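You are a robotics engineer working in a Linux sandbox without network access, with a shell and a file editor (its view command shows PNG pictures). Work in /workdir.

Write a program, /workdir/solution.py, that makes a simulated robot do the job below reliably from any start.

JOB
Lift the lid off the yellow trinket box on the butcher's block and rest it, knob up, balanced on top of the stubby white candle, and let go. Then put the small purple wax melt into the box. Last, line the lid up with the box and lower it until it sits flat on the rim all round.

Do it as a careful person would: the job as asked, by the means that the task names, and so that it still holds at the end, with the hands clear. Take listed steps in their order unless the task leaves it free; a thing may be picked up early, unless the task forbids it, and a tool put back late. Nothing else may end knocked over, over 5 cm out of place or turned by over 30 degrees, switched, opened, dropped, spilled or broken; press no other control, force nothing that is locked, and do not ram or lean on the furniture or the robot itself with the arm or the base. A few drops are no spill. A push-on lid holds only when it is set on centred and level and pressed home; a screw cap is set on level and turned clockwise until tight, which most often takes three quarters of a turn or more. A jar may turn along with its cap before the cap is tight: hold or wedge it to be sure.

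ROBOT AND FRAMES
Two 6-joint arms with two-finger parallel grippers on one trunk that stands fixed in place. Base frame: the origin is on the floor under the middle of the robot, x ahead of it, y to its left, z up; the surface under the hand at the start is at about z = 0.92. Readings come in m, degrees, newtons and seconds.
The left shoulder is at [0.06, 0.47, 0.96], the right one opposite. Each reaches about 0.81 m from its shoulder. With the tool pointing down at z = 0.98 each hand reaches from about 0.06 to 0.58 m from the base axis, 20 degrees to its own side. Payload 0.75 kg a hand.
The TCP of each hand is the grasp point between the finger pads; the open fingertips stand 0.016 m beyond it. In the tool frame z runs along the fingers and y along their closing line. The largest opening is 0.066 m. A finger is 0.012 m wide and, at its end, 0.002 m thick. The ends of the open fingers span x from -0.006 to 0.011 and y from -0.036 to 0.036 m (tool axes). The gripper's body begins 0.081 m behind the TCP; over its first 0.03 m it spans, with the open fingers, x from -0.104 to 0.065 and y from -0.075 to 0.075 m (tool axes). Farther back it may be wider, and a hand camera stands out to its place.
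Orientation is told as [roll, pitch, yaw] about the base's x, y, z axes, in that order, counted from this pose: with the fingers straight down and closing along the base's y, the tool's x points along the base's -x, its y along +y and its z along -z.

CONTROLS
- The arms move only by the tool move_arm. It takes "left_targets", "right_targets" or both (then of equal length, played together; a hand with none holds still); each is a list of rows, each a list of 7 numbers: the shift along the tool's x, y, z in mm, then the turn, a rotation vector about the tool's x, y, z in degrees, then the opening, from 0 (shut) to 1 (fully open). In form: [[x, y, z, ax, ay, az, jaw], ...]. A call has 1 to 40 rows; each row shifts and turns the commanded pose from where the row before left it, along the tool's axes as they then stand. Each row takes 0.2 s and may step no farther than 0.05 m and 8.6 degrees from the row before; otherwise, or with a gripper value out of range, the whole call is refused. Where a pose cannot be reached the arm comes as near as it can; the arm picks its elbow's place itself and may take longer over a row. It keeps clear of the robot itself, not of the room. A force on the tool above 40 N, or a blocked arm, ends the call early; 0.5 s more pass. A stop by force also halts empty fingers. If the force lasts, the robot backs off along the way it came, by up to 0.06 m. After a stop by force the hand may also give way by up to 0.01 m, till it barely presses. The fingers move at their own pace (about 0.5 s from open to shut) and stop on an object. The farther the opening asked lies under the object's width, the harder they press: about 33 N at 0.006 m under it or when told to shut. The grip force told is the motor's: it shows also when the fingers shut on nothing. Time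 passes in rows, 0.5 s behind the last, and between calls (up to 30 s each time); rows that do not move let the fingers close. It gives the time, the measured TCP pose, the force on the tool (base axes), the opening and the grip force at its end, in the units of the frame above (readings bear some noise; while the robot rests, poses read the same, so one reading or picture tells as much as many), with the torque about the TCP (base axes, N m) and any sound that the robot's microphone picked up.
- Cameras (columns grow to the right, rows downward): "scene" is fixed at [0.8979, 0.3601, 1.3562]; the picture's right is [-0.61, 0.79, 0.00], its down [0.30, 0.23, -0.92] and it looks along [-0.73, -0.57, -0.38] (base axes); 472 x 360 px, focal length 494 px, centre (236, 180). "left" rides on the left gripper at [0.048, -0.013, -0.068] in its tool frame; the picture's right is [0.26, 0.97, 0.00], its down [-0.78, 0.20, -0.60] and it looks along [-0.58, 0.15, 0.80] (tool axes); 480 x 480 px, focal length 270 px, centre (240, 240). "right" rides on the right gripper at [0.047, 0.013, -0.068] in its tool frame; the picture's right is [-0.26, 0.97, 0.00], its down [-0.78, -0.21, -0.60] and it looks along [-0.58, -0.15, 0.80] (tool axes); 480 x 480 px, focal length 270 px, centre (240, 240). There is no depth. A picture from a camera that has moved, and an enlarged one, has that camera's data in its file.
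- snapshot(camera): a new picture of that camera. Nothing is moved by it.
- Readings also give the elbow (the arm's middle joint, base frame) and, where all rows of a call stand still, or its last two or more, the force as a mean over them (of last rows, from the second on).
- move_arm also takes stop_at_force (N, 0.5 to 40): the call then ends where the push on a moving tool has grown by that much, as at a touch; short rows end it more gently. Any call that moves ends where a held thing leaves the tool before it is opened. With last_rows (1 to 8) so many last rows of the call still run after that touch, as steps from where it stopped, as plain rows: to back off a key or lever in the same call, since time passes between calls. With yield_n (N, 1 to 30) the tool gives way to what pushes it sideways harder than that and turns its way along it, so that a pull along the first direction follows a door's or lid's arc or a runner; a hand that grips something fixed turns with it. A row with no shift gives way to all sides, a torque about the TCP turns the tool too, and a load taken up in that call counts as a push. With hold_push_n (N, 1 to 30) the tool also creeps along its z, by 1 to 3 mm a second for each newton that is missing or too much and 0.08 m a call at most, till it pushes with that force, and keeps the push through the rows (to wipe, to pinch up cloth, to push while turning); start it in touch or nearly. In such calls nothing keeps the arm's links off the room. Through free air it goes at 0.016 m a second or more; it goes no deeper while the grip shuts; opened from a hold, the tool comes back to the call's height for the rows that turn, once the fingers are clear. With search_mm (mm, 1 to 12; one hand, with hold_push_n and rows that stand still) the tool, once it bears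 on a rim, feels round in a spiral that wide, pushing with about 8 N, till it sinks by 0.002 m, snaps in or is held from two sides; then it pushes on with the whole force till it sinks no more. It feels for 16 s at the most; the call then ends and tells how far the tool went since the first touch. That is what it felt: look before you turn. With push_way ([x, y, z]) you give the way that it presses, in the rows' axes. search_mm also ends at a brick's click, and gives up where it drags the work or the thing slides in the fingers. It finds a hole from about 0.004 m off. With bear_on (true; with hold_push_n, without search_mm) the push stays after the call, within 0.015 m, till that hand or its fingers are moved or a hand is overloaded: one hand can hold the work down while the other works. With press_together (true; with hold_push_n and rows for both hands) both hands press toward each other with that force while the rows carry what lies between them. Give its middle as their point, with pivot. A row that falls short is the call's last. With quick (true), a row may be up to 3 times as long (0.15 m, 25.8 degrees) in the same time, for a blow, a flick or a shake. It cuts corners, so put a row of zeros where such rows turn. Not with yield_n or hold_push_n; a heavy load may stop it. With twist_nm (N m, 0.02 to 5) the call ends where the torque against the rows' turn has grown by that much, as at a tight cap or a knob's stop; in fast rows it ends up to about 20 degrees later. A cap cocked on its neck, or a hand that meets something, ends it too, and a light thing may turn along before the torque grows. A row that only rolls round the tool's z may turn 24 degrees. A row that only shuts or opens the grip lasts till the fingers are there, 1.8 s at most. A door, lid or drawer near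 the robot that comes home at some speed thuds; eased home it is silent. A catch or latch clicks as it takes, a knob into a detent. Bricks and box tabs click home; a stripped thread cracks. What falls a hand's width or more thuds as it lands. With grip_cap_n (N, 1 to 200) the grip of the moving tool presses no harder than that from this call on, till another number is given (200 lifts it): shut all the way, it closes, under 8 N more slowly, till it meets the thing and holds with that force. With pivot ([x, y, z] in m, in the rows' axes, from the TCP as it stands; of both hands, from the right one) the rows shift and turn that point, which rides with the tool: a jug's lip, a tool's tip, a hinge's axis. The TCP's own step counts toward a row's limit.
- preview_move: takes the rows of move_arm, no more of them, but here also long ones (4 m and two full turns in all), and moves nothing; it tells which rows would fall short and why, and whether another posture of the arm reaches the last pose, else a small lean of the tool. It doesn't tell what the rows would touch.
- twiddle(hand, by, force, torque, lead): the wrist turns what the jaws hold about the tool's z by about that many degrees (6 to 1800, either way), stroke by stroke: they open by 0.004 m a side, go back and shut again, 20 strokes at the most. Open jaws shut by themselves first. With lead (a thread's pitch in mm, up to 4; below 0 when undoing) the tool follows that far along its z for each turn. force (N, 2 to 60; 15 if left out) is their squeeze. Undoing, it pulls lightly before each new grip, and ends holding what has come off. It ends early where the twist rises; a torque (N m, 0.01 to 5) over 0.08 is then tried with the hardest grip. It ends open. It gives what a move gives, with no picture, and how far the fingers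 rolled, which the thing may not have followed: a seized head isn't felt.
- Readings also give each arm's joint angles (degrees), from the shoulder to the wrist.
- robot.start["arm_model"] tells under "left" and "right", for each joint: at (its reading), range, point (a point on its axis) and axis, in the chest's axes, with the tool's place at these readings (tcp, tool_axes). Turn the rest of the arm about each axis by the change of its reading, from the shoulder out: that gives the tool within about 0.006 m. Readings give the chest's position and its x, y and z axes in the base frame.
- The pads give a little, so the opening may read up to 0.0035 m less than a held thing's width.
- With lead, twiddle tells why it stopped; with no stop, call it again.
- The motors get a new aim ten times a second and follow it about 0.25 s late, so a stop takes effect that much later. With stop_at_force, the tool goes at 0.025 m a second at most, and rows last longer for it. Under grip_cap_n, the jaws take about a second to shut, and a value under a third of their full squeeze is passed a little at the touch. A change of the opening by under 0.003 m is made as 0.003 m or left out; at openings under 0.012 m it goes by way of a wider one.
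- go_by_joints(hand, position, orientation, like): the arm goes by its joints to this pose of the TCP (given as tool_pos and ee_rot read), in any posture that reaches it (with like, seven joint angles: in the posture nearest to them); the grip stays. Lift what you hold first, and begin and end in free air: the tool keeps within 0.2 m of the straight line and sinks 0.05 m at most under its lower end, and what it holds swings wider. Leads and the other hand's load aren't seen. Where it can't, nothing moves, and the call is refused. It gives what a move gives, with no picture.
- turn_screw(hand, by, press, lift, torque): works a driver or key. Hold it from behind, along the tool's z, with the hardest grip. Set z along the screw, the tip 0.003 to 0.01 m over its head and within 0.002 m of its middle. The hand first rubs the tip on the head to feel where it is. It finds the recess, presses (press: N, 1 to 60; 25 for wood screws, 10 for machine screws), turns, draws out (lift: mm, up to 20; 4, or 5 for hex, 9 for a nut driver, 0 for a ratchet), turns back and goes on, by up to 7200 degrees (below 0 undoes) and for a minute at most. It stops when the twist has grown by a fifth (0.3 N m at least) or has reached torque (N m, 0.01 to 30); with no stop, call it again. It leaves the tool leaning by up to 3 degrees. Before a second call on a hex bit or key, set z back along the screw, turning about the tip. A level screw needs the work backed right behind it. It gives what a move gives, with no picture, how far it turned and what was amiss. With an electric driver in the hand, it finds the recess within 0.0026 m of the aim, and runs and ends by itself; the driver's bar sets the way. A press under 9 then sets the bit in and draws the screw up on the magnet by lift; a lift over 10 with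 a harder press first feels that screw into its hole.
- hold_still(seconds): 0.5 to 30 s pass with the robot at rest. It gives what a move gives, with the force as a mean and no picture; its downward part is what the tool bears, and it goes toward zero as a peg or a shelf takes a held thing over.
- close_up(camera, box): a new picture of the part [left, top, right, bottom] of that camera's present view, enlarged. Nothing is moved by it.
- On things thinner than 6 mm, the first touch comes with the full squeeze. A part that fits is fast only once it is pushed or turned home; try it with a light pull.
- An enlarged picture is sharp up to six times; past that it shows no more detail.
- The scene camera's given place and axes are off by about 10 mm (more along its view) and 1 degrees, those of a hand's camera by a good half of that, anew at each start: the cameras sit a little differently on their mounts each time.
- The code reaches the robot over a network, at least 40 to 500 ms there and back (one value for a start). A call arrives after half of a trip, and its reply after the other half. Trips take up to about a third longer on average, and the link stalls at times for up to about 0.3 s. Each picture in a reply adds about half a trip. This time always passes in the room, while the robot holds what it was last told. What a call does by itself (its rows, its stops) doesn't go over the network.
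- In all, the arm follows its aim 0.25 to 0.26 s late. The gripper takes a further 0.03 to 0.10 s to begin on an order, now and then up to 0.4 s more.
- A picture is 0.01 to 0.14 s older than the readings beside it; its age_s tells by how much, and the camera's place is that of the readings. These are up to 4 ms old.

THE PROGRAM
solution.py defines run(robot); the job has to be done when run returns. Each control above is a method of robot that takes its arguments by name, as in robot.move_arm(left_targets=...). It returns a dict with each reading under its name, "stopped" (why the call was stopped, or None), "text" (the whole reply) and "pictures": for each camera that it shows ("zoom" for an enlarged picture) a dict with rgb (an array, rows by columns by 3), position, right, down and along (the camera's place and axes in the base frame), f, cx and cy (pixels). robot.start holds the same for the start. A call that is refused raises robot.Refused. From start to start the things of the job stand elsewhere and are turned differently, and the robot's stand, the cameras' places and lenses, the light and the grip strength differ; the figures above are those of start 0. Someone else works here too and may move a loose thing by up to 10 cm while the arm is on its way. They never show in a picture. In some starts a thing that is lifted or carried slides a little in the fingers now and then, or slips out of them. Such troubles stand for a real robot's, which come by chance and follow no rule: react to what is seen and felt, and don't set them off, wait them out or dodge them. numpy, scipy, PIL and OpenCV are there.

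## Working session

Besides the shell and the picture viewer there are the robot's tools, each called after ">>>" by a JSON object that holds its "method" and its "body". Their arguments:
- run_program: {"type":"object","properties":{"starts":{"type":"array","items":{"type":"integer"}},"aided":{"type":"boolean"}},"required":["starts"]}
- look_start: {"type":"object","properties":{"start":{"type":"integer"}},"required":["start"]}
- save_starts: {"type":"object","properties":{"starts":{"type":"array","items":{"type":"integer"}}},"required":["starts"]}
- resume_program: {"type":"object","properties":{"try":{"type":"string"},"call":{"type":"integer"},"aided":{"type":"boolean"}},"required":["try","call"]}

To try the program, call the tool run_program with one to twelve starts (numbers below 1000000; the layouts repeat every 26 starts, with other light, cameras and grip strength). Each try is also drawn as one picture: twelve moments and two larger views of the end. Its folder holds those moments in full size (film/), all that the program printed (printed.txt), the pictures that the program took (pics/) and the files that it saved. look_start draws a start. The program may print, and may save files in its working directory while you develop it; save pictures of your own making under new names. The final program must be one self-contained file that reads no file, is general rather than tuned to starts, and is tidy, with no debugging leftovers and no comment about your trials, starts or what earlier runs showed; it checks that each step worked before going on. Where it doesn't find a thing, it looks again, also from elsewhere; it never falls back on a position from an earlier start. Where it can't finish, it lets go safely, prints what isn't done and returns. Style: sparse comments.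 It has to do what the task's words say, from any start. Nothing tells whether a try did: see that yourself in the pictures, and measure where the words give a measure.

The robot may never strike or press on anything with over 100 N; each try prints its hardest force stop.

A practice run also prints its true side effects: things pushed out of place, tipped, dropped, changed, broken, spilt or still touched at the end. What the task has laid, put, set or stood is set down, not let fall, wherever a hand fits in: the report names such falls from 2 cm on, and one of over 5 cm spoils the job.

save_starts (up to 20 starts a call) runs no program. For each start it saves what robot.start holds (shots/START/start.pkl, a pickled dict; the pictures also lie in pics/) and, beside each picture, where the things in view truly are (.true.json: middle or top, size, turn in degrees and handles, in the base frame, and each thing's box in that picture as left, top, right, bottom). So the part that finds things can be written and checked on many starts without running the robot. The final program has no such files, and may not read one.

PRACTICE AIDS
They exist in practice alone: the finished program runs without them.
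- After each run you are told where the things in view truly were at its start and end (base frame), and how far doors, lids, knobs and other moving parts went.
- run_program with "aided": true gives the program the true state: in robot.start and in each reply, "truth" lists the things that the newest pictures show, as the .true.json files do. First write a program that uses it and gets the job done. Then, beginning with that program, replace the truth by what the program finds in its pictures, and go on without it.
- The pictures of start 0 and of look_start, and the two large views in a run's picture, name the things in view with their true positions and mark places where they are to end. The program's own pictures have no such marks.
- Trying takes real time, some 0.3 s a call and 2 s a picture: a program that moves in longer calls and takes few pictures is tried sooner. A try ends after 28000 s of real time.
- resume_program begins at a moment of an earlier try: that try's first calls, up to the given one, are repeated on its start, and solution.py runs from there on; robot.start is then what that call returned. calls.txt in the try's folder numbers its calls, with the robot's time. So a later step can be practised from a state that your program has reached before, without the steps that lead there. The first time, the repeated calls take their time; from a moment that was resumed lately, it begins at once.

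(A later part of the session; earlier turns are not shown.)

```bash
cd /workdir && sed -n 1,420p solution.py
```

```text
"""Trinket box: lid onto the candle, wax melt into the box, lid back onto the box."""
from collections import namedtuple
from contextlib import suppress
from functools import lru_cache
from itertools import product

import cv2
import numpy as np
from scipy.linalg import eigvalsh
from scipy.ndimage import uniform_filter1d
from scipy.spatial import ConvexHull, cKDTree

TABLE = 0.92
UP = np.array([0.0, 0.0, 1.0])
DOWN = np.diag([-1.0, 1.0, -1.0])
JOINTS = [0, 1, 3, 4, 5, 6]
SIDES = ("left", "right")
MM = 0.001
DEG = np.pi / 180
norm = np.linalg.norm


class Setback(Exception):
    """A step went wrong and can be tried again."""


class GiveUp(Exception):
    """The job cannot be finished."""


# ---------------------------------------------------------------- geometry

def rot(v):
    return cv2.Rodrigues(np.asarray(v, float))[0]


def rotvec(R):
    return cv2.Rodrigues(np.ascontiguousarray(R))[0].ravel()


def pose(R, p):
    T = np.eye(4)
    T[:3, :3], T[:3, 3] = R, p
    return T


def inv(T):
    return pose(T[:3, :3].T, -T[:3, :3].T @ T[:3, 3])


def apply(T, points):
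    return np.asarray(points) @ T[:3, :3].T + T[:3, 3]


def nudged(T, twist):
    return pose(rot(twist[3:]) @ T[:3, :3], T[:3, 3] + twist[:3])


def lifted(T, height):
    return pose(T[:3, :3], T[:3, 3] + UP * height)


def gap(A, B):
    """The twist that takes pose A to pose B."""
    return np.r_[B[:3, 3] - A[:3, 3], rotvec(B[:3, :3] @ A[:3, :3].T)]


def axes_pose(axes, position):
    u, _, vt = np.linalg.svd(np.column_stack(axes))
    return pose(u @ vt, position)


def direction(heading, rise):
    return np.array([np.cos(heading) * np.cos(rise), np.sin(heading) * np.cos(rise), np.sin(rise)])


def standing(x, y, z=TABLE, yaw=0.0):
    return pose(rot(UP * yaw), [x, y, z])


def yaw_of(T):
    return np.arctan2(T[1, 0], T[0, 0])


def tilt_of(T):
    return np.arccos(np.clip(T[2, 2], -1, 1))


def lean_of(tool):
    return np.pi - tilt_of(tool)


def angle(a, b):
    return np.arccos(np.clip(a @ b / (norm(a) * norm(b) + 1e-12), -1, 1)) / DEG


def wrap(value, period):
    return (value + period / 2) % period - period / 2


def tool_pose(position, heading, lean):
    """Fingers down, leaning by `lean` so that they point toward `heading`."""
    return pose(rot(UP * heading) @ rot([0, -lean, 0]) @ DOWN, position)


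def read_pose(reply, side):
    roll, pitch, yaw = np.radians(reply[side + "_ee_rot"])
    return pose(rot([0, 0, yaw]) @ rot([0, pitch, 0]) @ rot([roll, 0, 0]) @ DOWN, reply[side + "_tool_pos"])


def picture_pose(picture):
    return axes_pose([picture[k] for k in ("right", "down", "along")], picture["position"])


class Chain:
    """Kinematics of one arm, as its motors see it."""

    def __init__(self, start, side):
        model = start["arm_model"][side]
        chest = axes_pose(start["chest axes"], start["chest position"])
        self.at = np.radians(model["at"])[JOINTS]
        self.range = np.radians(model["range"])[JOINTS]
        axis = np.array(model["axis"])[JOINTS] @ chest[:3, :3].T
        self.axis = axis / norm(axis, axis=1, keepdims=True)
        self.point = apply(chest, model["point"])[JOINTS]
        self.home = chest @ axes_pose(model["tool_axes"], model["tcp"])
        self.side, self.shoulder = side, self.point[1]
        self.hand = norm(self.home[:3, 3] - self.point[4])
        self.length = norm(self.point[2] - self.point[1]) + norm(self.point[4] - self.point[2])

    def links(self, q):
        R, t, axes, points = np.eye(3), np.zeros(3), [], []
        for a, p, turn in zip(self.axis, self.point, q - self.at):
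            axes.append(R @ a)
            points.append(R @ p + t)
            R = R @ rot(a * turn)
            t = points[-1] - R @ p
        return pose(R, t) @ self.home, np.array(axes), np.array(points)

    def fk(self, q):
        return self.links(q)[0]

    def jacobian(self, q):
        T, axes, points = self.links(q)
        return T, np.vstack([np.cross(axes, T[:3, 3] - points).T, axes.T])

    def ik(self, goal, q):
        """Joint angles near q that come closest to that pose."""
        weight = np.array([1, 1, 1, 0.3, 0.3, 0.3])
        for _ in range(40):
            T, J = self.jacobian(q)
            e = gap(T, goal) * weight
            if norm(e) < 2e-5:
                break
            J *= weight[:, None]
            step = np.linalg.solve(J.T @ J + 2e-5 * np.eye(6), J.T @ e)
            q = np.clip(q + step * min(1, 0.3 / np.abs(step).max()), *self.range.T)
        return q

    def reading(self, reply):
        """The joint angles of a reply, sharpened by its finer tool pose."""
        q = np.radians(reply[self.side + "_joint angles"])[JOINTS]
        T, J = self.jacobian(q)
        weight = np.array([6, 6, 6, 1, 1, 1])
        J *= weight[:, None]
        return q + np.linalg.solve(J.T @ J + np.eye(6), J.T @ (weight * gap(T, read_pose(reply, self.side))))

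    def bends(self, T):
        """Elbow, wrist and the share of its length that the arm stretches, for that tool pose."""
        wrist = T[:3, 3] - self.hand * T[:3, 2]
        reach = wrist - self.shoulder
        span = norm(reach) / self.length
        rise = np.arcsin(reach[2] / norm(reach)) - np.arccos(min(span, 1))
        return wrist - direction(self.bearing(wrist), rise) * self.length / 2, wrist, span

    def bearing(self, point):
        return np.arctan2(*(point[:2] - self.shoulder[:2])[::-1])

    def polar(self, bearing, radius, z):
        return np.r_[self.shoulder[:2] + radius * direction(bearing, 0)[:2], z]


# ---------------------------------------------------------------- calibration

class View:
    """One picture. Its pose T is the calibrated one."""

    def __init__(self, rig, camera, picture, hands):
        self.rig, self.camera, self.hands = rig, camera, hands
        self.rgb = np.ascontiguousarray(picture["rgb"][..., :3])
        self.f = picture["f"]
        self.centre = np.array([picture["cx"], picture["cy"]]) - 0.5
        self.size = np.array(self.rgb.shape[1::-1])
        self.given = picture_pose(picture)
        self.slack, self.support = np.zeros(6), 0
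        self.q = None
        if camera in SIDES:
            self.q = rig.chain[camera].ik(self.given @ inv(rig.mount[camera]), hands[camera][0])
        self.stamp = -1

    @property
    def T(self):
        if self.stamp != self.rig.stamp:
            self.pose, self.stamp = nudged(self.rig.camera_pose(self)[0], self.slack), self.rig.stamp
        return self.pose

    def robot_solids(self):
        return [solid for side, (q, width) in self.hands.items() for solid in arm_solids(
            self.rig.chain[side], self.rig.tool(side, self.q if side == self.camera else q), width)
            if side != self.camera or solid[0] not in PALM[side]]

    def project(self, points):
        local = apply(inv(self.T), points)
        return local[..., :2] / np.maximum(local[..., 2:], 1e-3) * self.f + self.centre, local[..., 2]

    def rays(self, pixels):
        return np.c_[(pixels - self.centre) / self.f, np.ones(len(pixels))]

    def inside(self, pixels, margin=0):
        return ((pixels >= margin) & (pixels <= self.size - 1 - margin)).all(axis=-1)

    def on_plane(self, image, z, step):
        """The image as seen on the level plane at z over the work area; also the grid-to-picture map."""
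        grid = np.array([[step, 0, AREA[0, 0]], [0, step, AREA[0, 1]], [0, 0, z]]) - np.outer(self.T[:3, 3], UP)
        H = np.array([[self.f, 0, self.centre[0]], [0, self.f, self.centre[1]], [0, 0, 1]]) @ self.T[:3, :3].T @ grid
        nx, ny = np.round((AREA[1] - AREA[0]) / step).astype(int)
        flat = cv2.warpPerspective(image, H, (nx, ny), flags=cv2.INTER_LINEAR | cv2.WARP_INVERSE_MAP)
        flat[H[2, 0] * np.arange(nx) + H[2, 1] * np.arange(ny)[:, None] + H[2, 2] < 0.02] = 0
        return flat, H


AREA = np.array([[0.15, -0.5], [0.85, 0.6]])


class Rig:
    """Errors of the joints, arm bases and camera mounts, found by matching the wood's pattern between views."""

    ARM_SPREAD = np.r_[np.array([1, 1, 1, 2.5, 2.5, 2.5]) * DEG, [6 * MM] * 3, [0.4 * DEG] * 3,
                       [5 * MM] * 3, [0.6 * DEG] * 3, [0.5 * DEG] * 3]
    SCENE_SPREAD = np.r_[[12 * MM] * 3, [1 * DEG] * 3]
    VIEW_SPREAD = np.r_[[0.2 * MM] * 3, [0.03 * DEG] * 3]

    def __init__(self, start):
        self.chain = {s: Chain(start, s) for s in SIDES}
        self.mount = {s: inv(self.chain[s].home) @ picture_pose(start["pictures"][s]) for s in SIDES}
        n = len(self.ARM_SPREAD)
        self.part = {"left": slice(0, n), "right": slice(n, 2 * n), "scene": slice(2 * n, 2 * n + 6)}
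        self.spread = np.r_[self.ARM_SPREAD, self.ARM_SPREAD, self.SCENE_SPREAD]
        self.x = np.zeros(len(self.spread))
        self.views, self.pairs, self.stamp = [], [], 0
        self.sift, self.matcher = cv2.SIFT_create(1500, contrastThreshold=0.015), cv2.BFMatcher()

    @staticmethod
    def levers(q):
        """Roughly how gravity loads the shoulder, the elbow and the wrist."""
        forearm = q[1] + q[2]
        return np.array([np.sin(q[1]), np.sin(forearm), np.sin(forearm + q[4]) * np.cos(q[3])])

    def base(self, side):
        shoulder = standing(*self.chain[side].shoulder)
        return nudged(shoulder, self.x[self.part[side]][6:12]) @ inv(shoulder)

    def links(self, side, q):
        x, chain = self.x[self.part[side]], self.chain[side]
        q = q + x[:6] + np.r_[0, x[18:20] * self.levers(q)[:2], 0, x[20] * self.levers(q)[2], 0]
        base = self.base(side)
        T, axes, points = chain.links(q)
        return base @ T, axes @ base[:3, :3].T, apply(base, points)

    def tool(self, side, q):
        return self.links(side, q)[0]

    def joints(self, side, goal, q):
        """Motor angles near q that truly bring the tool to that pose."""
        chain = self.chain[side]
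        for _ in range(3):
            q = chain.ik(goal @ inv(self.tool(side, q)) @ chain.fk(q), q)
        return q

    def eye(self, side, q):
        return self.tool(side, q) @ nudged(self.mount[side], self.x[self.part[side]][12:18])

    def camera_pose(self, view):
        """A view's pose and how it changes with the errors of its camera."""
        x = self.x[self.part[view.camera]]
        if view.camera == "scene":
            return nudged(view.given, x), np.eye(6)
        tool, axes, points = self.links(view.camera, view.q)
        T = self.eye(view.camera, view.q)
        place, R = T[:3, 3], tool[:3, :3]
        J = np.zeros((6, len(x)))
        J[:3, :6], J[3:, :6] = np.cross(axes, place - points).T, axes.T
        J[:, 6:12] = np.eye(6)
        J[:3, 9:12] = np.cross(np.eye(3), place - points[1]).T
        J[:3, 12:15] = J[3:, 15:18] = R
        J[:, 18:] = J[:, [1, 2, 4]] * self.levers(view.q)
        return T, J

    def features(self, view):
        grey = cv2.cvtColor(view.rgb, cv2.COLOR_RGB2GRAY)
        hue, sat, val = cv2.split(cv2.cvtColor(cv2.GaussianBlur(view.rgb, (0, 0), 1), cv2.COLOR_RGB2HSV))
        wood = ((hue < 20) | (hue > 165)) & (val > 40) & (sat > 30)
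        wood = cv2.erode(wood.astype(np.uint8) * 255, np.ones((5, 5)))
        flat, H = view.on_plane(grey, TABLE, MM)
        mask = (view.on_plane(wood, TABLE, MM)[0] > 200).astype(np.uint8)
        keys, codes = self.sift.detectAndCompute(flat, mask)
        if len(keys) < 20:
            return None
        spots = np.array([k.pt for k in keys]) - 0.25
        pixels = np.c_[spots, np.ones(len(spots))] @ H.T
        return spots * MM, view.rays(pixels[:, :2] / pixels[:, 2:]), codes

    def add(self, view):
        view.marks = self.features(view)
        if view.marks is None:
            return
        for i, other in enumerate(self.views):
            if view.camera == other.camera == "scene":
                continue
            near = self.matcher.knnMatch(other.marks[2], view.marks[2], k=2)
            m = np.array([(a.queryIdx, a.trainIdx) for a, b in near if a.distance < 0.8 * b.distance], int)
            m = m.reshape(-1, 2)
            m = m[norm(other.marks[0][m[:, 0]] - view.marks[0][m[:, 1]], axis=1) < 0.12]
            if len(m) < 10:
                continue
            H, good = cv2.findHomography(other.marks[0][m[:, 0]], view.marks[0][m[:, 1]], cv2.RANSAC, 1.5 * MM)
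            if H is not None and good.sum() >= 10:
                m = m[good.ravel() > 0]
                m = m[np.linspace(0, len(m) - 1, min(len(m), 40)).astype(int)]
                self.pairs.append((i, len(self.views), other.marks[1][m[:, 0]], view.marks[1][m[:, 1]]))
        self.views.append(view)

    @staticmethod
    def landing(view, rays):
        """Where rays meet the table, how that moves with the camera, and its covariance."""
        d = rays @ view.T[:3, :3].T
        arm = d * ((TABLE - view.T[2, 3]) / np.minimum(d[:, 2], -0.05))[:, None]
        P = np.concatenate([np.broadcast_to(np.eye(2), (len(d), 2, 2)), -arm[:, :2, None] / arm[:, 2:, None]], 2)
        turn = np.cross(arm[:, None, :], P)
        cover = turn @ turn.transpose(0, 2, 1) * (0.4 / view.f) ** 2 + np.eye(2) * (0.15 * MM) ** 2
        return view.T[:2, 3] + arm[:, :2], np.concatenate([P, turn], 2), cover

    def support(self, camera):
        """How many matches agree with that camera's calibration."""
        return sum(view.support for view in self.views if view.camera == camera)

    def solve(self, widths):
        n, count = len(self.x), len(self.views)
        spread = np.r_[self.spread, np.concatenate(
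            [self.VIEW_SPREAD * (1 if v.camera in SIDES else 0.01) for v in self.views])]
        for width in widths:
            A, b = np.zeros((6 * count, 6 * count)), np.zeros(6 * count)
            for v in self.views:
                v.support = 0
            for i, j, rays_i, rays_j in self.pairs:
                xi, Ji, Ci = self.landing(self.views[i], rays_i)
                xj, Jj, Cj = self.landing(self.views[j], rays_j)
                e, J, W = (xi - xj)[..., None], np.concatenate([Ji, -Jj], 2), np.linalg.inv(Ci + Cj)
                misfit = e.transpose(0, 2, 1) @ W @ e
                JW = J.transpose(0, 2, 1) @ W / (1 + misfit / width ** 2) / 3
                k = np.r_[6 * i:6 * i + 6, 6 * j:6 * j + 6]
                A[np.ix_(k, k)] += (JW @ J).sum(0)
                b[k] += (JW @ e).sum(0).ravel()
                for v in (self.views[i], self.views[j]):
                    v.support += int((misfit < 6).sum())
            G = np.c_[np.zeros((6 * count, n)), np.eye(6 * count)]
            for i, v in enumerate(self.views):
                G[6 * i:6 * i + 6, self.part[v.camera]] = self.camera_pose(v)[1]
            G *= spread
            z = np.concatenate([self.x] + [v.slack for v in self.views]) / spread
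            z = spread * (z - np.linalg.solve(G.T @ A @ G + np.eye(len(z)), G.T @ b + z))
            self.x, self.stamp = z[:n], self.stamp + 1
            for i, v in enumerate(self.views):
                v.slack = z[n + 6 * i:n + 6 * i + 6]


# ---------------------------------------------------------------- shapes

class Solid:
    """A convex part of a thing or of the robot, given in mm."""

    def __init__(self, points, colour=None):
        points = np.asarray(points) * MM
        hull = ConvexHull(points)
        self.points, self.colour = points[hull.vertices], colour
        self.planes = np.unique(hull.equations.round(5), axis=0)
        self.sides = points[hull.simplices[:, [0, 1, 1, 2, 2, 0]].reshape(-1, 2)]

    @lru_cache(None)
    def skin(self, spacing):
        points = np.vstack([np.linspace(a, b, 2 + int(norm(b - a) / spacing)) for a, b in self.sides])
        return points[np.unique((points / spacing * 2).round(), axis=0, return_index=True)[1]]

    def crossing(self, eye, points, margin):
        """For sight lines through the points: where they enter the solid (1 is the point itself), or inf."""
        rate = (points - eye) @ self.planes[:, :3].T
        t = (margin - self.planes[:, :3] @ eye - self.planes[:, 3]) / np.where(rate == 0, 1e-12, rate)
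        enter, leave = np.where(rate < 0, t, -np.inf).max(1), np.where(rate >= 0, t, np.inf).min(1)
        return np.where((enter < leave) & (leave > 0), enter, np.inf)


class Turned(Solid):
    """A profile of (radius, height) swept round a rectangle with half sides `core`; open above if it has a wall."""

    def __init__(self, profile, colour, core=(0, 0), base=0, wall=0):
        turn = (np.arange(24) + 0.5) * np.pi / 12
        around = np.c_[np.cos(turn), np.sin(turn)]
        rings = [np.c_[np.sign(around) * core + r * around, np.full(24, base + z)] for r, z in profile]
        super().__init__(np.vstack(rings), colour)
        self.core, self.radius, self.wall = np.array(core) * MM, max(r for r, _ in profile) * MM, wall * MM
        self.low, self.high = self.points[:, 2].min(), self.points[:, 2].max()

    def sideways(self, points):
        d = np.abs(points[..., :2]) - self.core
        return norm(np.maximum(d, 0), axis=-1) + np.minimum(d.max(-1), 0) - self.radius

    def distance(self, points):
        """How far the points are from the solid and from the space beneath it."""
        side, level = self.sideways(points), points[:, 2] - self.high
        if self.wall:
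```

```bash
cd /workdir && sed -n 420,900p solution.py
```

```text
        if self.wall:
            side = np.maximum(side, -side - self.wall)
        return np.hypot(np.maximum(side, 0), np.maximum(level, 0)) + np.minimum(np.maximum(side, level), 0)

    def crossing(self, eye, points, margin):
        enter = super().crossing(eye, points, margin)
        if self.wall:
            mouth = eye + (points - eye) * ((self.high - eye[2]) / (points[:, 2:] - eye[2] + 1e-12))
            enter[np.maximum(self.sideways(mouth), self.sideways(points)) < -self.wall - margin] = np.inf
        return enter


def rounded(radius, low, high, edge):
    arc = np.linspace(0, np.pi / 2, 5)
    r, z = radius - edge + edge * np.cos(arc), edge * np.sin(arc) - edge
    return list(zip(r, low - z)) + list(zip(r, high + z))


def corners(x, y, z):
    return [[a, b, c] for a in x for b in y for c in z]


def ramp(value, low, high):
    return np.clip((value - low) / (high - low), 0, 1)


def yellow(rgb):
    r, g, b = np.moveaxis(rgb, -1, 0)
    hue = (g - b) / np.maximum(r - b, 1)
    bright = ramp(hue, 0.56, 0.68) * ramp(g - b, 25, 55) * ramp(g - r, 25, 10)
    deep = ramp(hue, 0.36, 0.46) * ramp(b / np.maximum(g, 1), 0.42, 0.26) * ramp(r, 25, 50) * ramp(g - r, 0, -8)
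    return np.maximum(bright, deep)


def purple(rgb):
    r, g, b = np.moveaxis(rgb, -1, 0)
    return ramp((np.minimum(r, b) - g) / (rgb.max(-1) + 60), 0.03, 0.08)


def white(rgb):
    r, g, b = np.moveaxis(rgb, -1, 0)
    top = rgb.max(-1)
    return ramp(rgb.min(-1) / (top + 1), 0.48, 0.68) * ramp(top, 70, 120) * ramp(g - (r + b) / 2, -14, -7)


def brown(rgb):
    return ramp(rgb[..., 1], 150, 110) * ramp(rgb[..., 0] - rgb[..., 2], 2, 12) * (1 - yellow(rgb))


def lid_parts(base):
    """Slab, knob and stem, counted from the underside of the plug."""
    return [Turned(rounded(6, 5.4, 18.8, 5.1), yellow, (61.4, 34.2), base),
            Turned(rounded(8.6, 28, 35, 3.4), brown, base=base),
            Turned([(3.8, 18.8), (3.8, 29)], brown, base=base)]


BOX = Turned([(10, 0), (14.4, 4.5), (14.4, 39), (13.4, 40)], yellow, (50.3, 23), wall=4.5)
CANDLE = Turned([(18.9, 0), (18.9, 82.6), (18.2, 84.3), (16.5, 85)], white)
MELT = Turned([(14.5, 0), (16.8, 12.4), (15.8, 13.5)], purple)
LID_SEAT, BOX_FLOOR = 35 * MM, 5 * MM

FINGERTIP, PAD_MIDDLE = 16 * MM, 2.5 * MM
FINGER = np.array(corners((-2.5, 7.5), (0, 2), [16]) + corners((-7, 12), (0, 9), [0])
                  + corners((-20, 22), (3, 24), [-40]) + corners((-24, 26), (6, 28), (-56, -78)))
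FINGERS = [(k, Solid(FINGER * [1, k, 1])) for k in (1, -1)]
CAMERA = np.array(corners((45, 66), (-25, -4), (-83, -74)) + corners((50, 58), (-25, -4), (-90, -67))
                  + corners([25], (-14, 0), (-90, -80)))
HOUSING = [Solid(corners(*spans)) for spans in (((-32, 28), (-76, 76), (-102, -77)),
                                                ((-40, 32), (-32, 32), (-225, -100)),
                                                ((-112, -30), (-35, 35), (-140, -90)))]
PALM = {side: HOUSING + [Solid(CAMERA * [1, k, 1])] for side, k in zip(SIDES, (1, -1))}
LIMB = Solid(corners((-40, 40), (-40, 40), (-30, 330)))
FINGER_SKIN = [(k, finger.skin(5 * MM)) for k, finger in FINGERS]
PALM_SKIN = {side: np.vstack([part.skin(12 * MM) for part in PALM[side]]) for side in SIDES}


def finger_points(width):
    return np.vstack([skin + [0, k * width / 2, 0] for k, skin in FINGER_SKIN])


def arm_solids(chain, T, width):
    elbow, wrist, _ = chain.bends(T)
    across = direction(chain.bearing(wrist) + np.pi / 2, 0)
    limbs = [(LIMB, axes_pose([across, np.cross(b - a, across), b - a], a))
             for a, b in ((elbow, wrist), (chain.shoulder, elbow))]
    fingers = [(finger, T @ standing(0, k * width / 2, 0)) for k, finger in FINGERS]
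    return fingers + [(part, T) for part in PALM[chain.side]] + limbs


def clearance(points, solids):
    return min((solid.distance(apply(inv(T), points)).min() for solid, T in solids), default=1.0)


class Thing:
    """Something on the table, or riding on its carrier: a hand or another thing.

    `freedom`: how far its pose may be off (mm, degrees). `grasp`: pad and fingertip heights, jaw gaps (mm).
    """

    def __init__(self, name, parts, freedom, grasp=(0, 0, 0, 0, 0)):
        self.name, self.parts = name, parts
        self.freedom = np.maximum(np.array(freedom) * ([MM] * 3 + [DEG] * 3), 1e-5)
        self.pinch, self.tips, self.width, self.gape, self.release = np.array(grasp) * MM
        self.carrier = self.local = self.last = None

    @property
    def body(self):
        return self.parts[0]

    @property
    def T(self):
        if self.carrier is None:
            return self.local
        return None if self.carrier.T is None else self.carrier.T @ self.local

    @property
    def found_again(self):
        """Whether it has been missed at this very place and turned out to be there after all."""
        return self.last is not None and norm(gap(self.last, self.T)[:3]) < 5 * MM

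    def put(self, T, carrier=None):
        self.carrier, self.local = carrier, inv(carrier.T) @ T if carrier else T

    def solids(self, T=None):
        return [(part, self.T if T is None else T) for part in self.parts]

    @property
    def centre(self):
        return apply(self.T, UP * (self.body.low + self.body.high) / 2)

    def grip(self, heading, lean):
        """The tool's pose in the thing's frame for a pinch across its axis."""
        depth = FINGERTIP - (self.pinch - self.tips - 5 * MM * np.sin(lean)) / np.cos(lean)
        return tool_pose(UP * self.pinch, heading, lean) @ standing(-PAD_MIDDLE, 0, -depth)


# ---------------------------------------------------------------- finding things

def hull_pixels(view, solid, T):
    """The solid's corners that lie on its outline in that view, in order, and their pixels."""
    points = apply(T, solid.points)
    if view.project(points)[1].min() < 0.008:
        points = apply(T, np.linspace(solid.sides[:, 0], solid.sides[:, 1], 9).reshape(-1, 3))
    pixels, depth = view.project(points)
    points, pixels = points[depth > 0.008], pixels[depth > 0.008]
    if len(points) < 4:
        return points[:0], pixels[:0]
    ring = cv2.convexHull(pixels.astype(np.float32), returnPoints=False).ravel()
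    return points[np.r_[ring, ring[0]]], pixels[np.r_[ring, ring[0]]]


def silhouette(view, solids):
    mask = np.zeros(view.rgb.shape[:2], np.uint8)
    for solid, T in solids:
        pixels = hull_pixels(view, solid, T)[1]
        if len(pixels):
            cv2.fillConvexPoly(mask, np.clip(pixels, -3e4, 3e4).round().astype(np.int32), 1)
    return cv2.dilate(mask, np.ones((5, 5))) > 0


def outline(view, solid, T, spacing):
    """Points along the solid's outline in that view, with their pixels and outward normals."""
    points, pixels = hull_pixels(view, solid, T)
    if not len(points):
        return points, pixels, pixels
    along = np.r_[0, np.cumsum(norm(np.diff(points, axis=0), axis=1) + 1e-9)]
    at = np.arange(spacing / 2, along[-1], spacing)
    spots = np.column_stack([np.interp(at, along, points[:, k]) for k in range(3)])
    edge = np.diff(pixels, axis=0)[np.searchsorted(along, at) - 1]
    return spots, view.project(spots)[0], edge[:, ::-1] * [1, -1] / (norm(edge, axis=1, keepdims=True) + 1e-9)


def visible(eye, spots, solids, colour):
    """Which spots are neither hidden nor seen against something of their own colour."""
    seen = np.ones(len(spots), bool)
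    for solid, T in solids:
        local = inv(T)
        t = solid.crossing(apply(local, eye), apply(local, spots), 1.0 * MM if solid.colour else 2.0 * MM)
        seen &= np.isinf(t) if solid.colour is colour else t > 1
    return seen


def sample(image, pixels):
    pixels = pixels.astype(np.float32)
    return cv2.remap(image, pixels[..., 0], pixels[..., 1], cv2.INTER_LINEAR, borderMode=cv2.BORDER_REPLICATE) * 1.0


def edges(view, solid, T, others, reach):
    """Outline points: the offset (m) to the best edge nearby, its strength, and whether they lie on an edge."""
    spacing = max(1.2 * MM, np.ptp(solid.points, axis=0).max() / 45)
    spots, pixels, normals = outline(view, solid, T, spacing)
    keep = view.inside(pixels, 4)
    if keep.any():
        keep[keep] = visible(view.T[:3, 3], spots[keep], others, solid.colour)
    if keep.sum() < 4:
        return None
    spots, pixels, normals = spots[keep], pixels[keep], normals[keep]
    scale = view.f / view.project(spots)[1]
    noise = np.hypot(0.4 * MM, 0.6 / scale)
    step = np.maximum(0.5 / scale, max(reach / 14, 0.25 * MM))[:, None]
    k = np.arange(-26, 27)
    across = normals[:, None, ::-1] * [1, -1]
    lines = pixels[:, None] + normals[:, None] * (k * step * scale[:, None])[..., None]
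    rgb = np.mean([sample(view.rgb, lines + across * side) for side in (-1.2, 0, 1.2)], axis=0)
    tone = np.sqrt(rgb + 8)
    contrast = norm(tone[:, 4:] + tone[:, 3:-1] - tone[:, 1:-3] - tone[:, :-4], axis=-1)[:, 4:-4] / 2
    member = uniform_filter1d(solid.colour(rgb), 5, axis=1)
    falls = np.maximum(member[:, 2:-10] - member[:, 10:-2], 0)
    strength = contrast / (contrast + 2) * (0.15 + falls)
    offset = k[6:-6] * step
    score = strength * np.exp(-0.5 * (offset / np.maximum(reach * 0.7, 2 * step)) ** 2)
    best = score.argmax(1)[:, None]
    peak = score ** 4 * (np.abs(np.arange(score.shape[1]) - best) <= 3) + 1e-12
    crest = (contrast >= np.roll(contrast, 1, 1)) & (contrast >= np.roll(contrast, -1, 1))
    off = np.abs(offset) / noise[:, None]
    hit = (contrast * crest * (off < 2.2)).max(1) > np.maximum(0.8, 0.6 * (contrast * (off < 6.6)).max(1))
    hit |= (falls * (off < 2.2)).max(1) > np.maximum(0.5, 0.9 * falls.max(1))
    return (spots, pixels, normals, noise, (peak * offset).sum(1) / peak.sum(1),
            np.take_along_axis(strength, best, 1).ravel(), hit)


class Fit:
    """Pose of a thing from its outlines in several views.

    `cover` is how many outline points should show its place along the least seen direction,
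    `quality` the share of them that lie on a real edge.
    """

    def __init__(self, parts, guess, views, others, freedom, reach):
        self.parts, self.T = parts, guess
        hiders = [view.robot_solids() + others for view in views]
        for width in [w * MM for w in (14, 14, 11, 9, 9, 6, 6, 4, 4, 2.5, 2.5, 1.5, 1, 1) if w <= reach]:
            rows = [self.measure(view, part, width, around + [(p, self.T) for p in parts if p is not part])
                    for view, around in zip(views, hiders) for part in parts]
            J, offset, weight, hit = (np.concatenate(column) for column in zip(*rows))
            A = np.diag(1 / freedom ** 2) + J.T @ (J * weight[:, None])
            self.T = nudged(self.T, np.linalg.solve(A, gap(self.T, guess) / freedom ** 2 + J.T @ (weight * offset)))
        way = J[:, :3][:, freedom[:3] > MM]
        self.quality, self.cover = self.grade(way, hit)
        # Clutter may stand between the scene camera and the thing.
        near = np.repeat([view.camera in SIDES for view in views for _ in parts], [len(row[1]) for row in rows])
        quality, cover = self.grade(way[near], hit[near])
        if cover > 8:
            self.quality = max(self.quality, quality)
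        self.absent = len(hit) > 30 and hit.mean() < 0.3 and self.quality < 0.4

    @staticmethod
    def grade(way, hit):
        expected, prior = way.T @ way, 3 * np.eye(way.shape[1])
        return eigvalsh(way[hit].T @ way[hit] + 0.4 * prior, expected + prior)[0], eigvalsh(expected)[0]

    def measure(self, view, solid, reach, hiders):
        found = edges(view, solid, self.T, hiders, reach)
        if found is None:
            return np.zeros((0, 6)), np.zeros(0), np.zeros(0), np.zeros(0, bool)
        spots, pixels, normals, noise, offset, strength, hit = found
        way = np.c_[normals, -((pixels - view.centre) * normals).sum(1) / view.f] @ view.T[:3, :3].T
        way /= norm(way, axis=1, keepdims=True)
        weight = strength / noise ** 2 / (1 + (offset / np.maximum(0.6 * reach, noise)) ** 2) ** 2 / 4
        return np.c_[way, np.cross(spots - self.T[:3, 3], way)], offset, weight, hit


def mean_over(image, mask):
    return cv2.filter2D(image, -1, (mask / mask.sum()).astype(np.float32), borderType=cv2.BORDER_CONSTANT)


def candidates(thing, views, others, levels, count=4):
    """The upright poses on those levels at which the thing's colour stands out most from its surroundings."""
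    body, step = thing.body, 4 * MM
    evidence = []
    for view in views:
        vote = 2 * body.colour(cv2.GaussianBlur(view.rgb, (0, 0), 1).astype(np.float32)) - 1
        vote[silhouette(view, view.robot_solids())] = 0
        for solid, T in others:
            vote[silhouette(view, [(solid, T)]) & ((vote > 0) == (solid.colour is body.colour))] = 0
        evidence.append(vote)
    grid = np.dstack(np.meshgrid(*[np.arange(-22, 23) * step] * 2, [0])).reshape(45, 45, 3)
    found = []
    for level in levels:
        heights = level + body.low + (body.high - body.low) * np.array([0.1, 0.37, 0.63, 0.9])
        votes = np.array([view.on_plane(vote, z, step)[0] for view, vote in zip(views, evidence) for z in heights])
        total, ayes = votes.sum(0), votes.clip(0).sum(0)
        for yaw in np.arange(0, np.pi, 10 * DEG) if body.core.any() else [0]:
            side = body.sideways(grid @ rot(UP * yaw))
            score = mean_over(total, side < 0) - mean_over(ayes, (side > step) & (side < 4 * step))
            for _ in range(count):
                _, best, _, spot = cv2.minMaxLoc(score)
                found.append((best, standing(*(AREA[0] + np.array(spot) * step), level, yaw)))
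                cv2.circle(score, spot, 10, -1e9, -1)
    poses = []
    for score, T in sorted(found, key=lambda item: -item[0]):
        if score > 0 and len(poses) < count and all(norm(gap(T, other)[:3]) > 0.017 for other in poses):
            poses.append(T)
    return poses


def clutter_map(views):
    """Heights over the table, on a 2 mm grid, below which no view looks through to the wood."""
    step, details = 2 * MM, []
    for view in views:
        grey = cv2.GaussianBlur(np.log(view.rgb.mean(axis=2, dtype=np.float32) + 10), (0, 0), 0.8)
        flat = cv2.GaussianBlur(view.on_plane(grey, TABLE, step)[0], (0, 0), 0.8)
        inside = cv2.erode((flat > 2).astype(np.uint8), np.ones((17, 17)))
        detail = (flat - cv2.GaussianBlur(flat, (0, 0), 2.5)) * inside
        details.append(detail / np.sqrt(cv2.blur(detail ** 2, (7, 7)).clip(0) + 1e-5))
    energy = [np.sqrt(cv2.blur(d * d, (11, 11)).clip(0)) for d in details]
    bare = [np.zeros(d.shape, np.uint8) for d in details]
    for i, j in zip(*np.triu_indices(len(views), 1)):
        if views[i].camera != views[j].camera:
            alike = cv2.blur(details[i] * details[j], (11, 11)) > 0.7 * energy[i] * energy[j] + 0.02
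            bare[i] |= alike
            bare[j] |= alike
    bare = [cv2.erode(cv2.medianBlur(mask, 15), np.ones((3, 3))) for mask in bare]
    height, filled = np.zeros(bare[0].shape, np.float32), np.ones(bare[0].shape, bool)
    for z in np.arange(1, 11) * 0.01:
        for view, mask in zip(views, bare):
            k = 1 - z / (view.T[2, 3] - TABLE)
            shrink = np.c_[np.eye(2) * k, (view.T[:2, 3] - AREA[0]) / step * (1 - k)]
            filled &= cv2.warpAffine(mask, shrink, mask.shape[::-1], flags=cv2.INTER_NEAREST) == 0
        height[filled] = z
    return cv2.dilate(height, np.ones((5, 5)))


# ---------------------------------------------------------------- moving

OPENING = 66 * MM
MIDDLE = np.array([0.5, 0.03, TABLE])
# Near full stretch the joints' friction alone reads as a force that can stop the arm.
LONG, LONGEST = 0.93, 0.966


def between(A, B, step, turn):
    """Evenly spaced poses after A up to B."""
    twist = gap(A, B)
    count = int(max(1, np.ceil(norm(twist[:3]) / step), np.ceil(norm(twist[3:]) / turn)))
    return [nudged(A, twist * k / count) for k in range(1, count + 1)]


class Arm:
    """Takes one hand to true poses. Its joints stick, so each is aimed past its goal by its learnt play."""

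    PLAY = np.radians([[-0.1, -1.2, -0.35, -0.25, -0.3, -0.25], [0.1, 0.35, 0.3, 0.25, 0.25, 0.25]])

    def __init__(self, robot, rig, side):
        self.robot, self.rig, self.side, self.chain = robot, rig, side, rig.chain[side]
        self.play, self.jaw = self.PLAY.copy(), 1.0
        self.load = None
        self.home = self.outlook(0, 0.32, 1.17, 0, 0)
        self.read(robot.start)
        self.sent = self.q

    def outlook(self, swing, radius, z, lean, turn):
        bearing = self.chain.bearing(MIDDLE) + swing * DEG
        return tool_pose(self.chain.polar(bearing, radius, z), bearing + turn * DEG, lean * DEG)

    def read(self, reply):
        self.q, self.width = self.chain.reading(reply), reply[self.side + "_gripper_width"]

    @property
    def T(self):
        return self.rig.tool(self.side, self.q)

    def bends(self, T):
        return self.chain.bends(inv(self.rig.base(self.side)) @ T)

    def strain(self, T):
        """How awkward that pose is for the arm; inf if it is out of reach."""
        elbow, wrist, span = self.bends(T)
        forearm, across = (wrist - elbow) / norm(wrist - elbow), direction(self.chain.bearing(wrist) + np.pi / 2, 0)
        hinge = np.cross(forearm, T[:3, 2])
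        twist, bend, roll = angle(across, hinge), angle(forearm, T[:3, 2]), angle(hinge, T[:3, 1])
        if not (0.5 < span < LONGEST and twist < 70 and 22 < bend < 114 and roll < 90):
            return np.inf
        return (3 * ramp(span, 0.88, LONGEST) ** 2 + 2 * ramp(span, 0.66, 0.5)
                + (twist / 40) ** 2 + ramp(bend, 40, 22) + ramp(roll, 60, 90))

    def within_reach(self, T, limit):
        while self.bends(T)[2] > limit:
            T = nudged(T, np.r_[direction(self.chain.bearing(self.bends(T)[1]), 0) * -MM, 0, 0, 0])
        return T

    def points(self, T):
        """Points on the hand, its load and the forearm when the tool is at that pose."""
        points = [finger_points(self.width), PALM_SKIN[self.side]]
        if self.load:
            points.append(apply(self.load.local, self.load.body.skin(15 * MM)))
        return np.vstack([apply(T, np.vstack(points)), np.linspace(*self.bends(T)[:2], 8)])

    def play_rows(self, leads, rest):
        """Send the joints through those angles."""
        rows, aim = [], self.chain.fk(self.sent)
        for q in leads:
            for stop in between(aim, self.chain.fk(q), 45 * MM, 8 * DEG):
                step, aim, self.sent = inv(aim) @ stop, stop, q
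                rows.append([*(step[:3, 3] / MM).tolist(), *(rotvec(step[:3, :3]) / DEG).tolist(), self.jaw])
        rows += [[0.0] * 6 + [self.jaw]] * rest
        for first in range(0, len(rows), 40):
            reply = self.robot.move_arm(**{self.side + "_targets": rows[first:first + 40]})
            self.read(reply)
            if reply["stopped"]:
                self.sent = self.q
                raise Setback(f"the {self.side} arm stopped: {reply['stopped']}")

    def follow(self, poses, learn=True):
        q, lead, leads = self.q, self.sent - self.q, []
        for goal in poses:
            ahead = self.rig.joints(self.side, goal, q)
            short = gap(goal, self.rig.tool(self.side, ahead))
            if norm(short[:3]) > 30 * MM or norm(short[3:]) > 25 * DEG:
                raise Setback(f"the way is out of the {self.side} arm's reach")
            way = np.clip((ahead - q) / (0.1 * DEG), -1, 1)
            q, lead = ahead, lead + np.abs(way) * (np.where(way > 0, self.play[1], self.play[0]) - lead)
            leads.append(q + lead)
        self.play_rows(leads, 2)
        if learn:
            news = np.abs(way) * (self.sent - self.q - np.where(way > 0, self.play[1], self.play[0]))
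            self.play += news * np.where([way < 0, way > 0], 0.7, 0.3)
            self.play = np.clip(self.play, self.PLAY - 1.6 * DEG, self.PLAY + 1.6 * DEG)

    def ease(self, goal, learn=True):
        self.follow(between(self.T, goal, 8 * MM, 2 * DEG), learn)

    def rise(self, height):
        self.ease(self.within_reach(lifted(self.T, height), LONGEST))

    def lower(self, goal, tolerance=1.3 * MM):
        """Come down to that pose in ever shorter steps."""
        for attempt in range(11):
            off = gap(goal, self.T)
            slack = 1 + max(0, attempt - 5) / 4
            if max(norm(off[:2]), abs(off[2])) < tolerance * slack and norm(off[3:]) < 0.7 * DEG * slack:
                return
            self.ease(lifted(goal, 0.4 * off[2] if off[2] > 4.5 * MM else 0))
        raise Setback(f"the {self.side} hand does not settle")

    def touch_down(self, goal):
        """Sink the last millimetres, until the load is borne."""
        for depth in np.array([1, 2, 3.5, 5, 7]) * MM:
            self.ease(lifted(goal, -depth), learn=False)
            if self.T[2, 3] < goal[2, 3] + 0.6 * MM + depth / 4:
                break

    def set_jaws(self, width):
        """Take the strain off the joints, so that they stay put, and move the fingers."""
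        self.play_rows([self.q + self.play.mean(0)], 0)
        self.jaw = float(width / OPENING)
        self.play_rows([], 2)


# ---------------------------------------------------------------- looking

CRUISE, HOVER, LIFT = TABLE + 0.16, 45 * MM, 25 * MM
FOUND, SURE, DOUBTFUL = 0.6, 0.5, 0.3
SURVEY = [(0, 0.40, 1.16, 5, 0), (14, 0.43, 1.13, 8, -45), (5, 0.52, 1.09, 25, -10),
          (-8, 0.44, 1.13, 10, 45), (0, 0.57, 1.12, 40, 0), (22, 0.47, 1.10, 42, 10)]


class Bench:
    """The robot, the things, and all that keeps track of where they are."""

    def __init__(self, robot):
        self.robot, self.rig = robot, Rig(robot.start)
        self.arms = [Arm(robot, self.rig, side) for side in SIDES]
        self.box = Thing("box", [BOX], (4, 4, 0, 0, 0, 4))
        self.candle = Thing("candle", [CANDLE], (4, 4, 0, 0, 0, 0))
        self.lid = Thing("lid", lid_parts(0), (4, 4, 4, 5, 5, 5), (31.5, 22.8, 17, 36, 36))
        self.melt = Thing("wax melt", [MELT], (4, 4, 2, 0, 0, 0), (12, 3, 33.5, 54, 41))
        self.things = [self.box, self.candle, self.lid, self.melt]
        self.lenses = {name: self.view(name, picture) for name, picture in robot.start["pictures"].items()}
        self.clutter, self.shunned, self.leaving = None, [], False

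    def other(self, arm):
        return self.arms[arm is self.arms[0]]

    def solids(self, *apart):
        return [s for thing in self.things if thing.T is not None and thing not in apart for s in thing.solids()]

    def missing(self):
        return [thing for thing in self.things if thing.T is None]

    def rests(self, thing, base):
```

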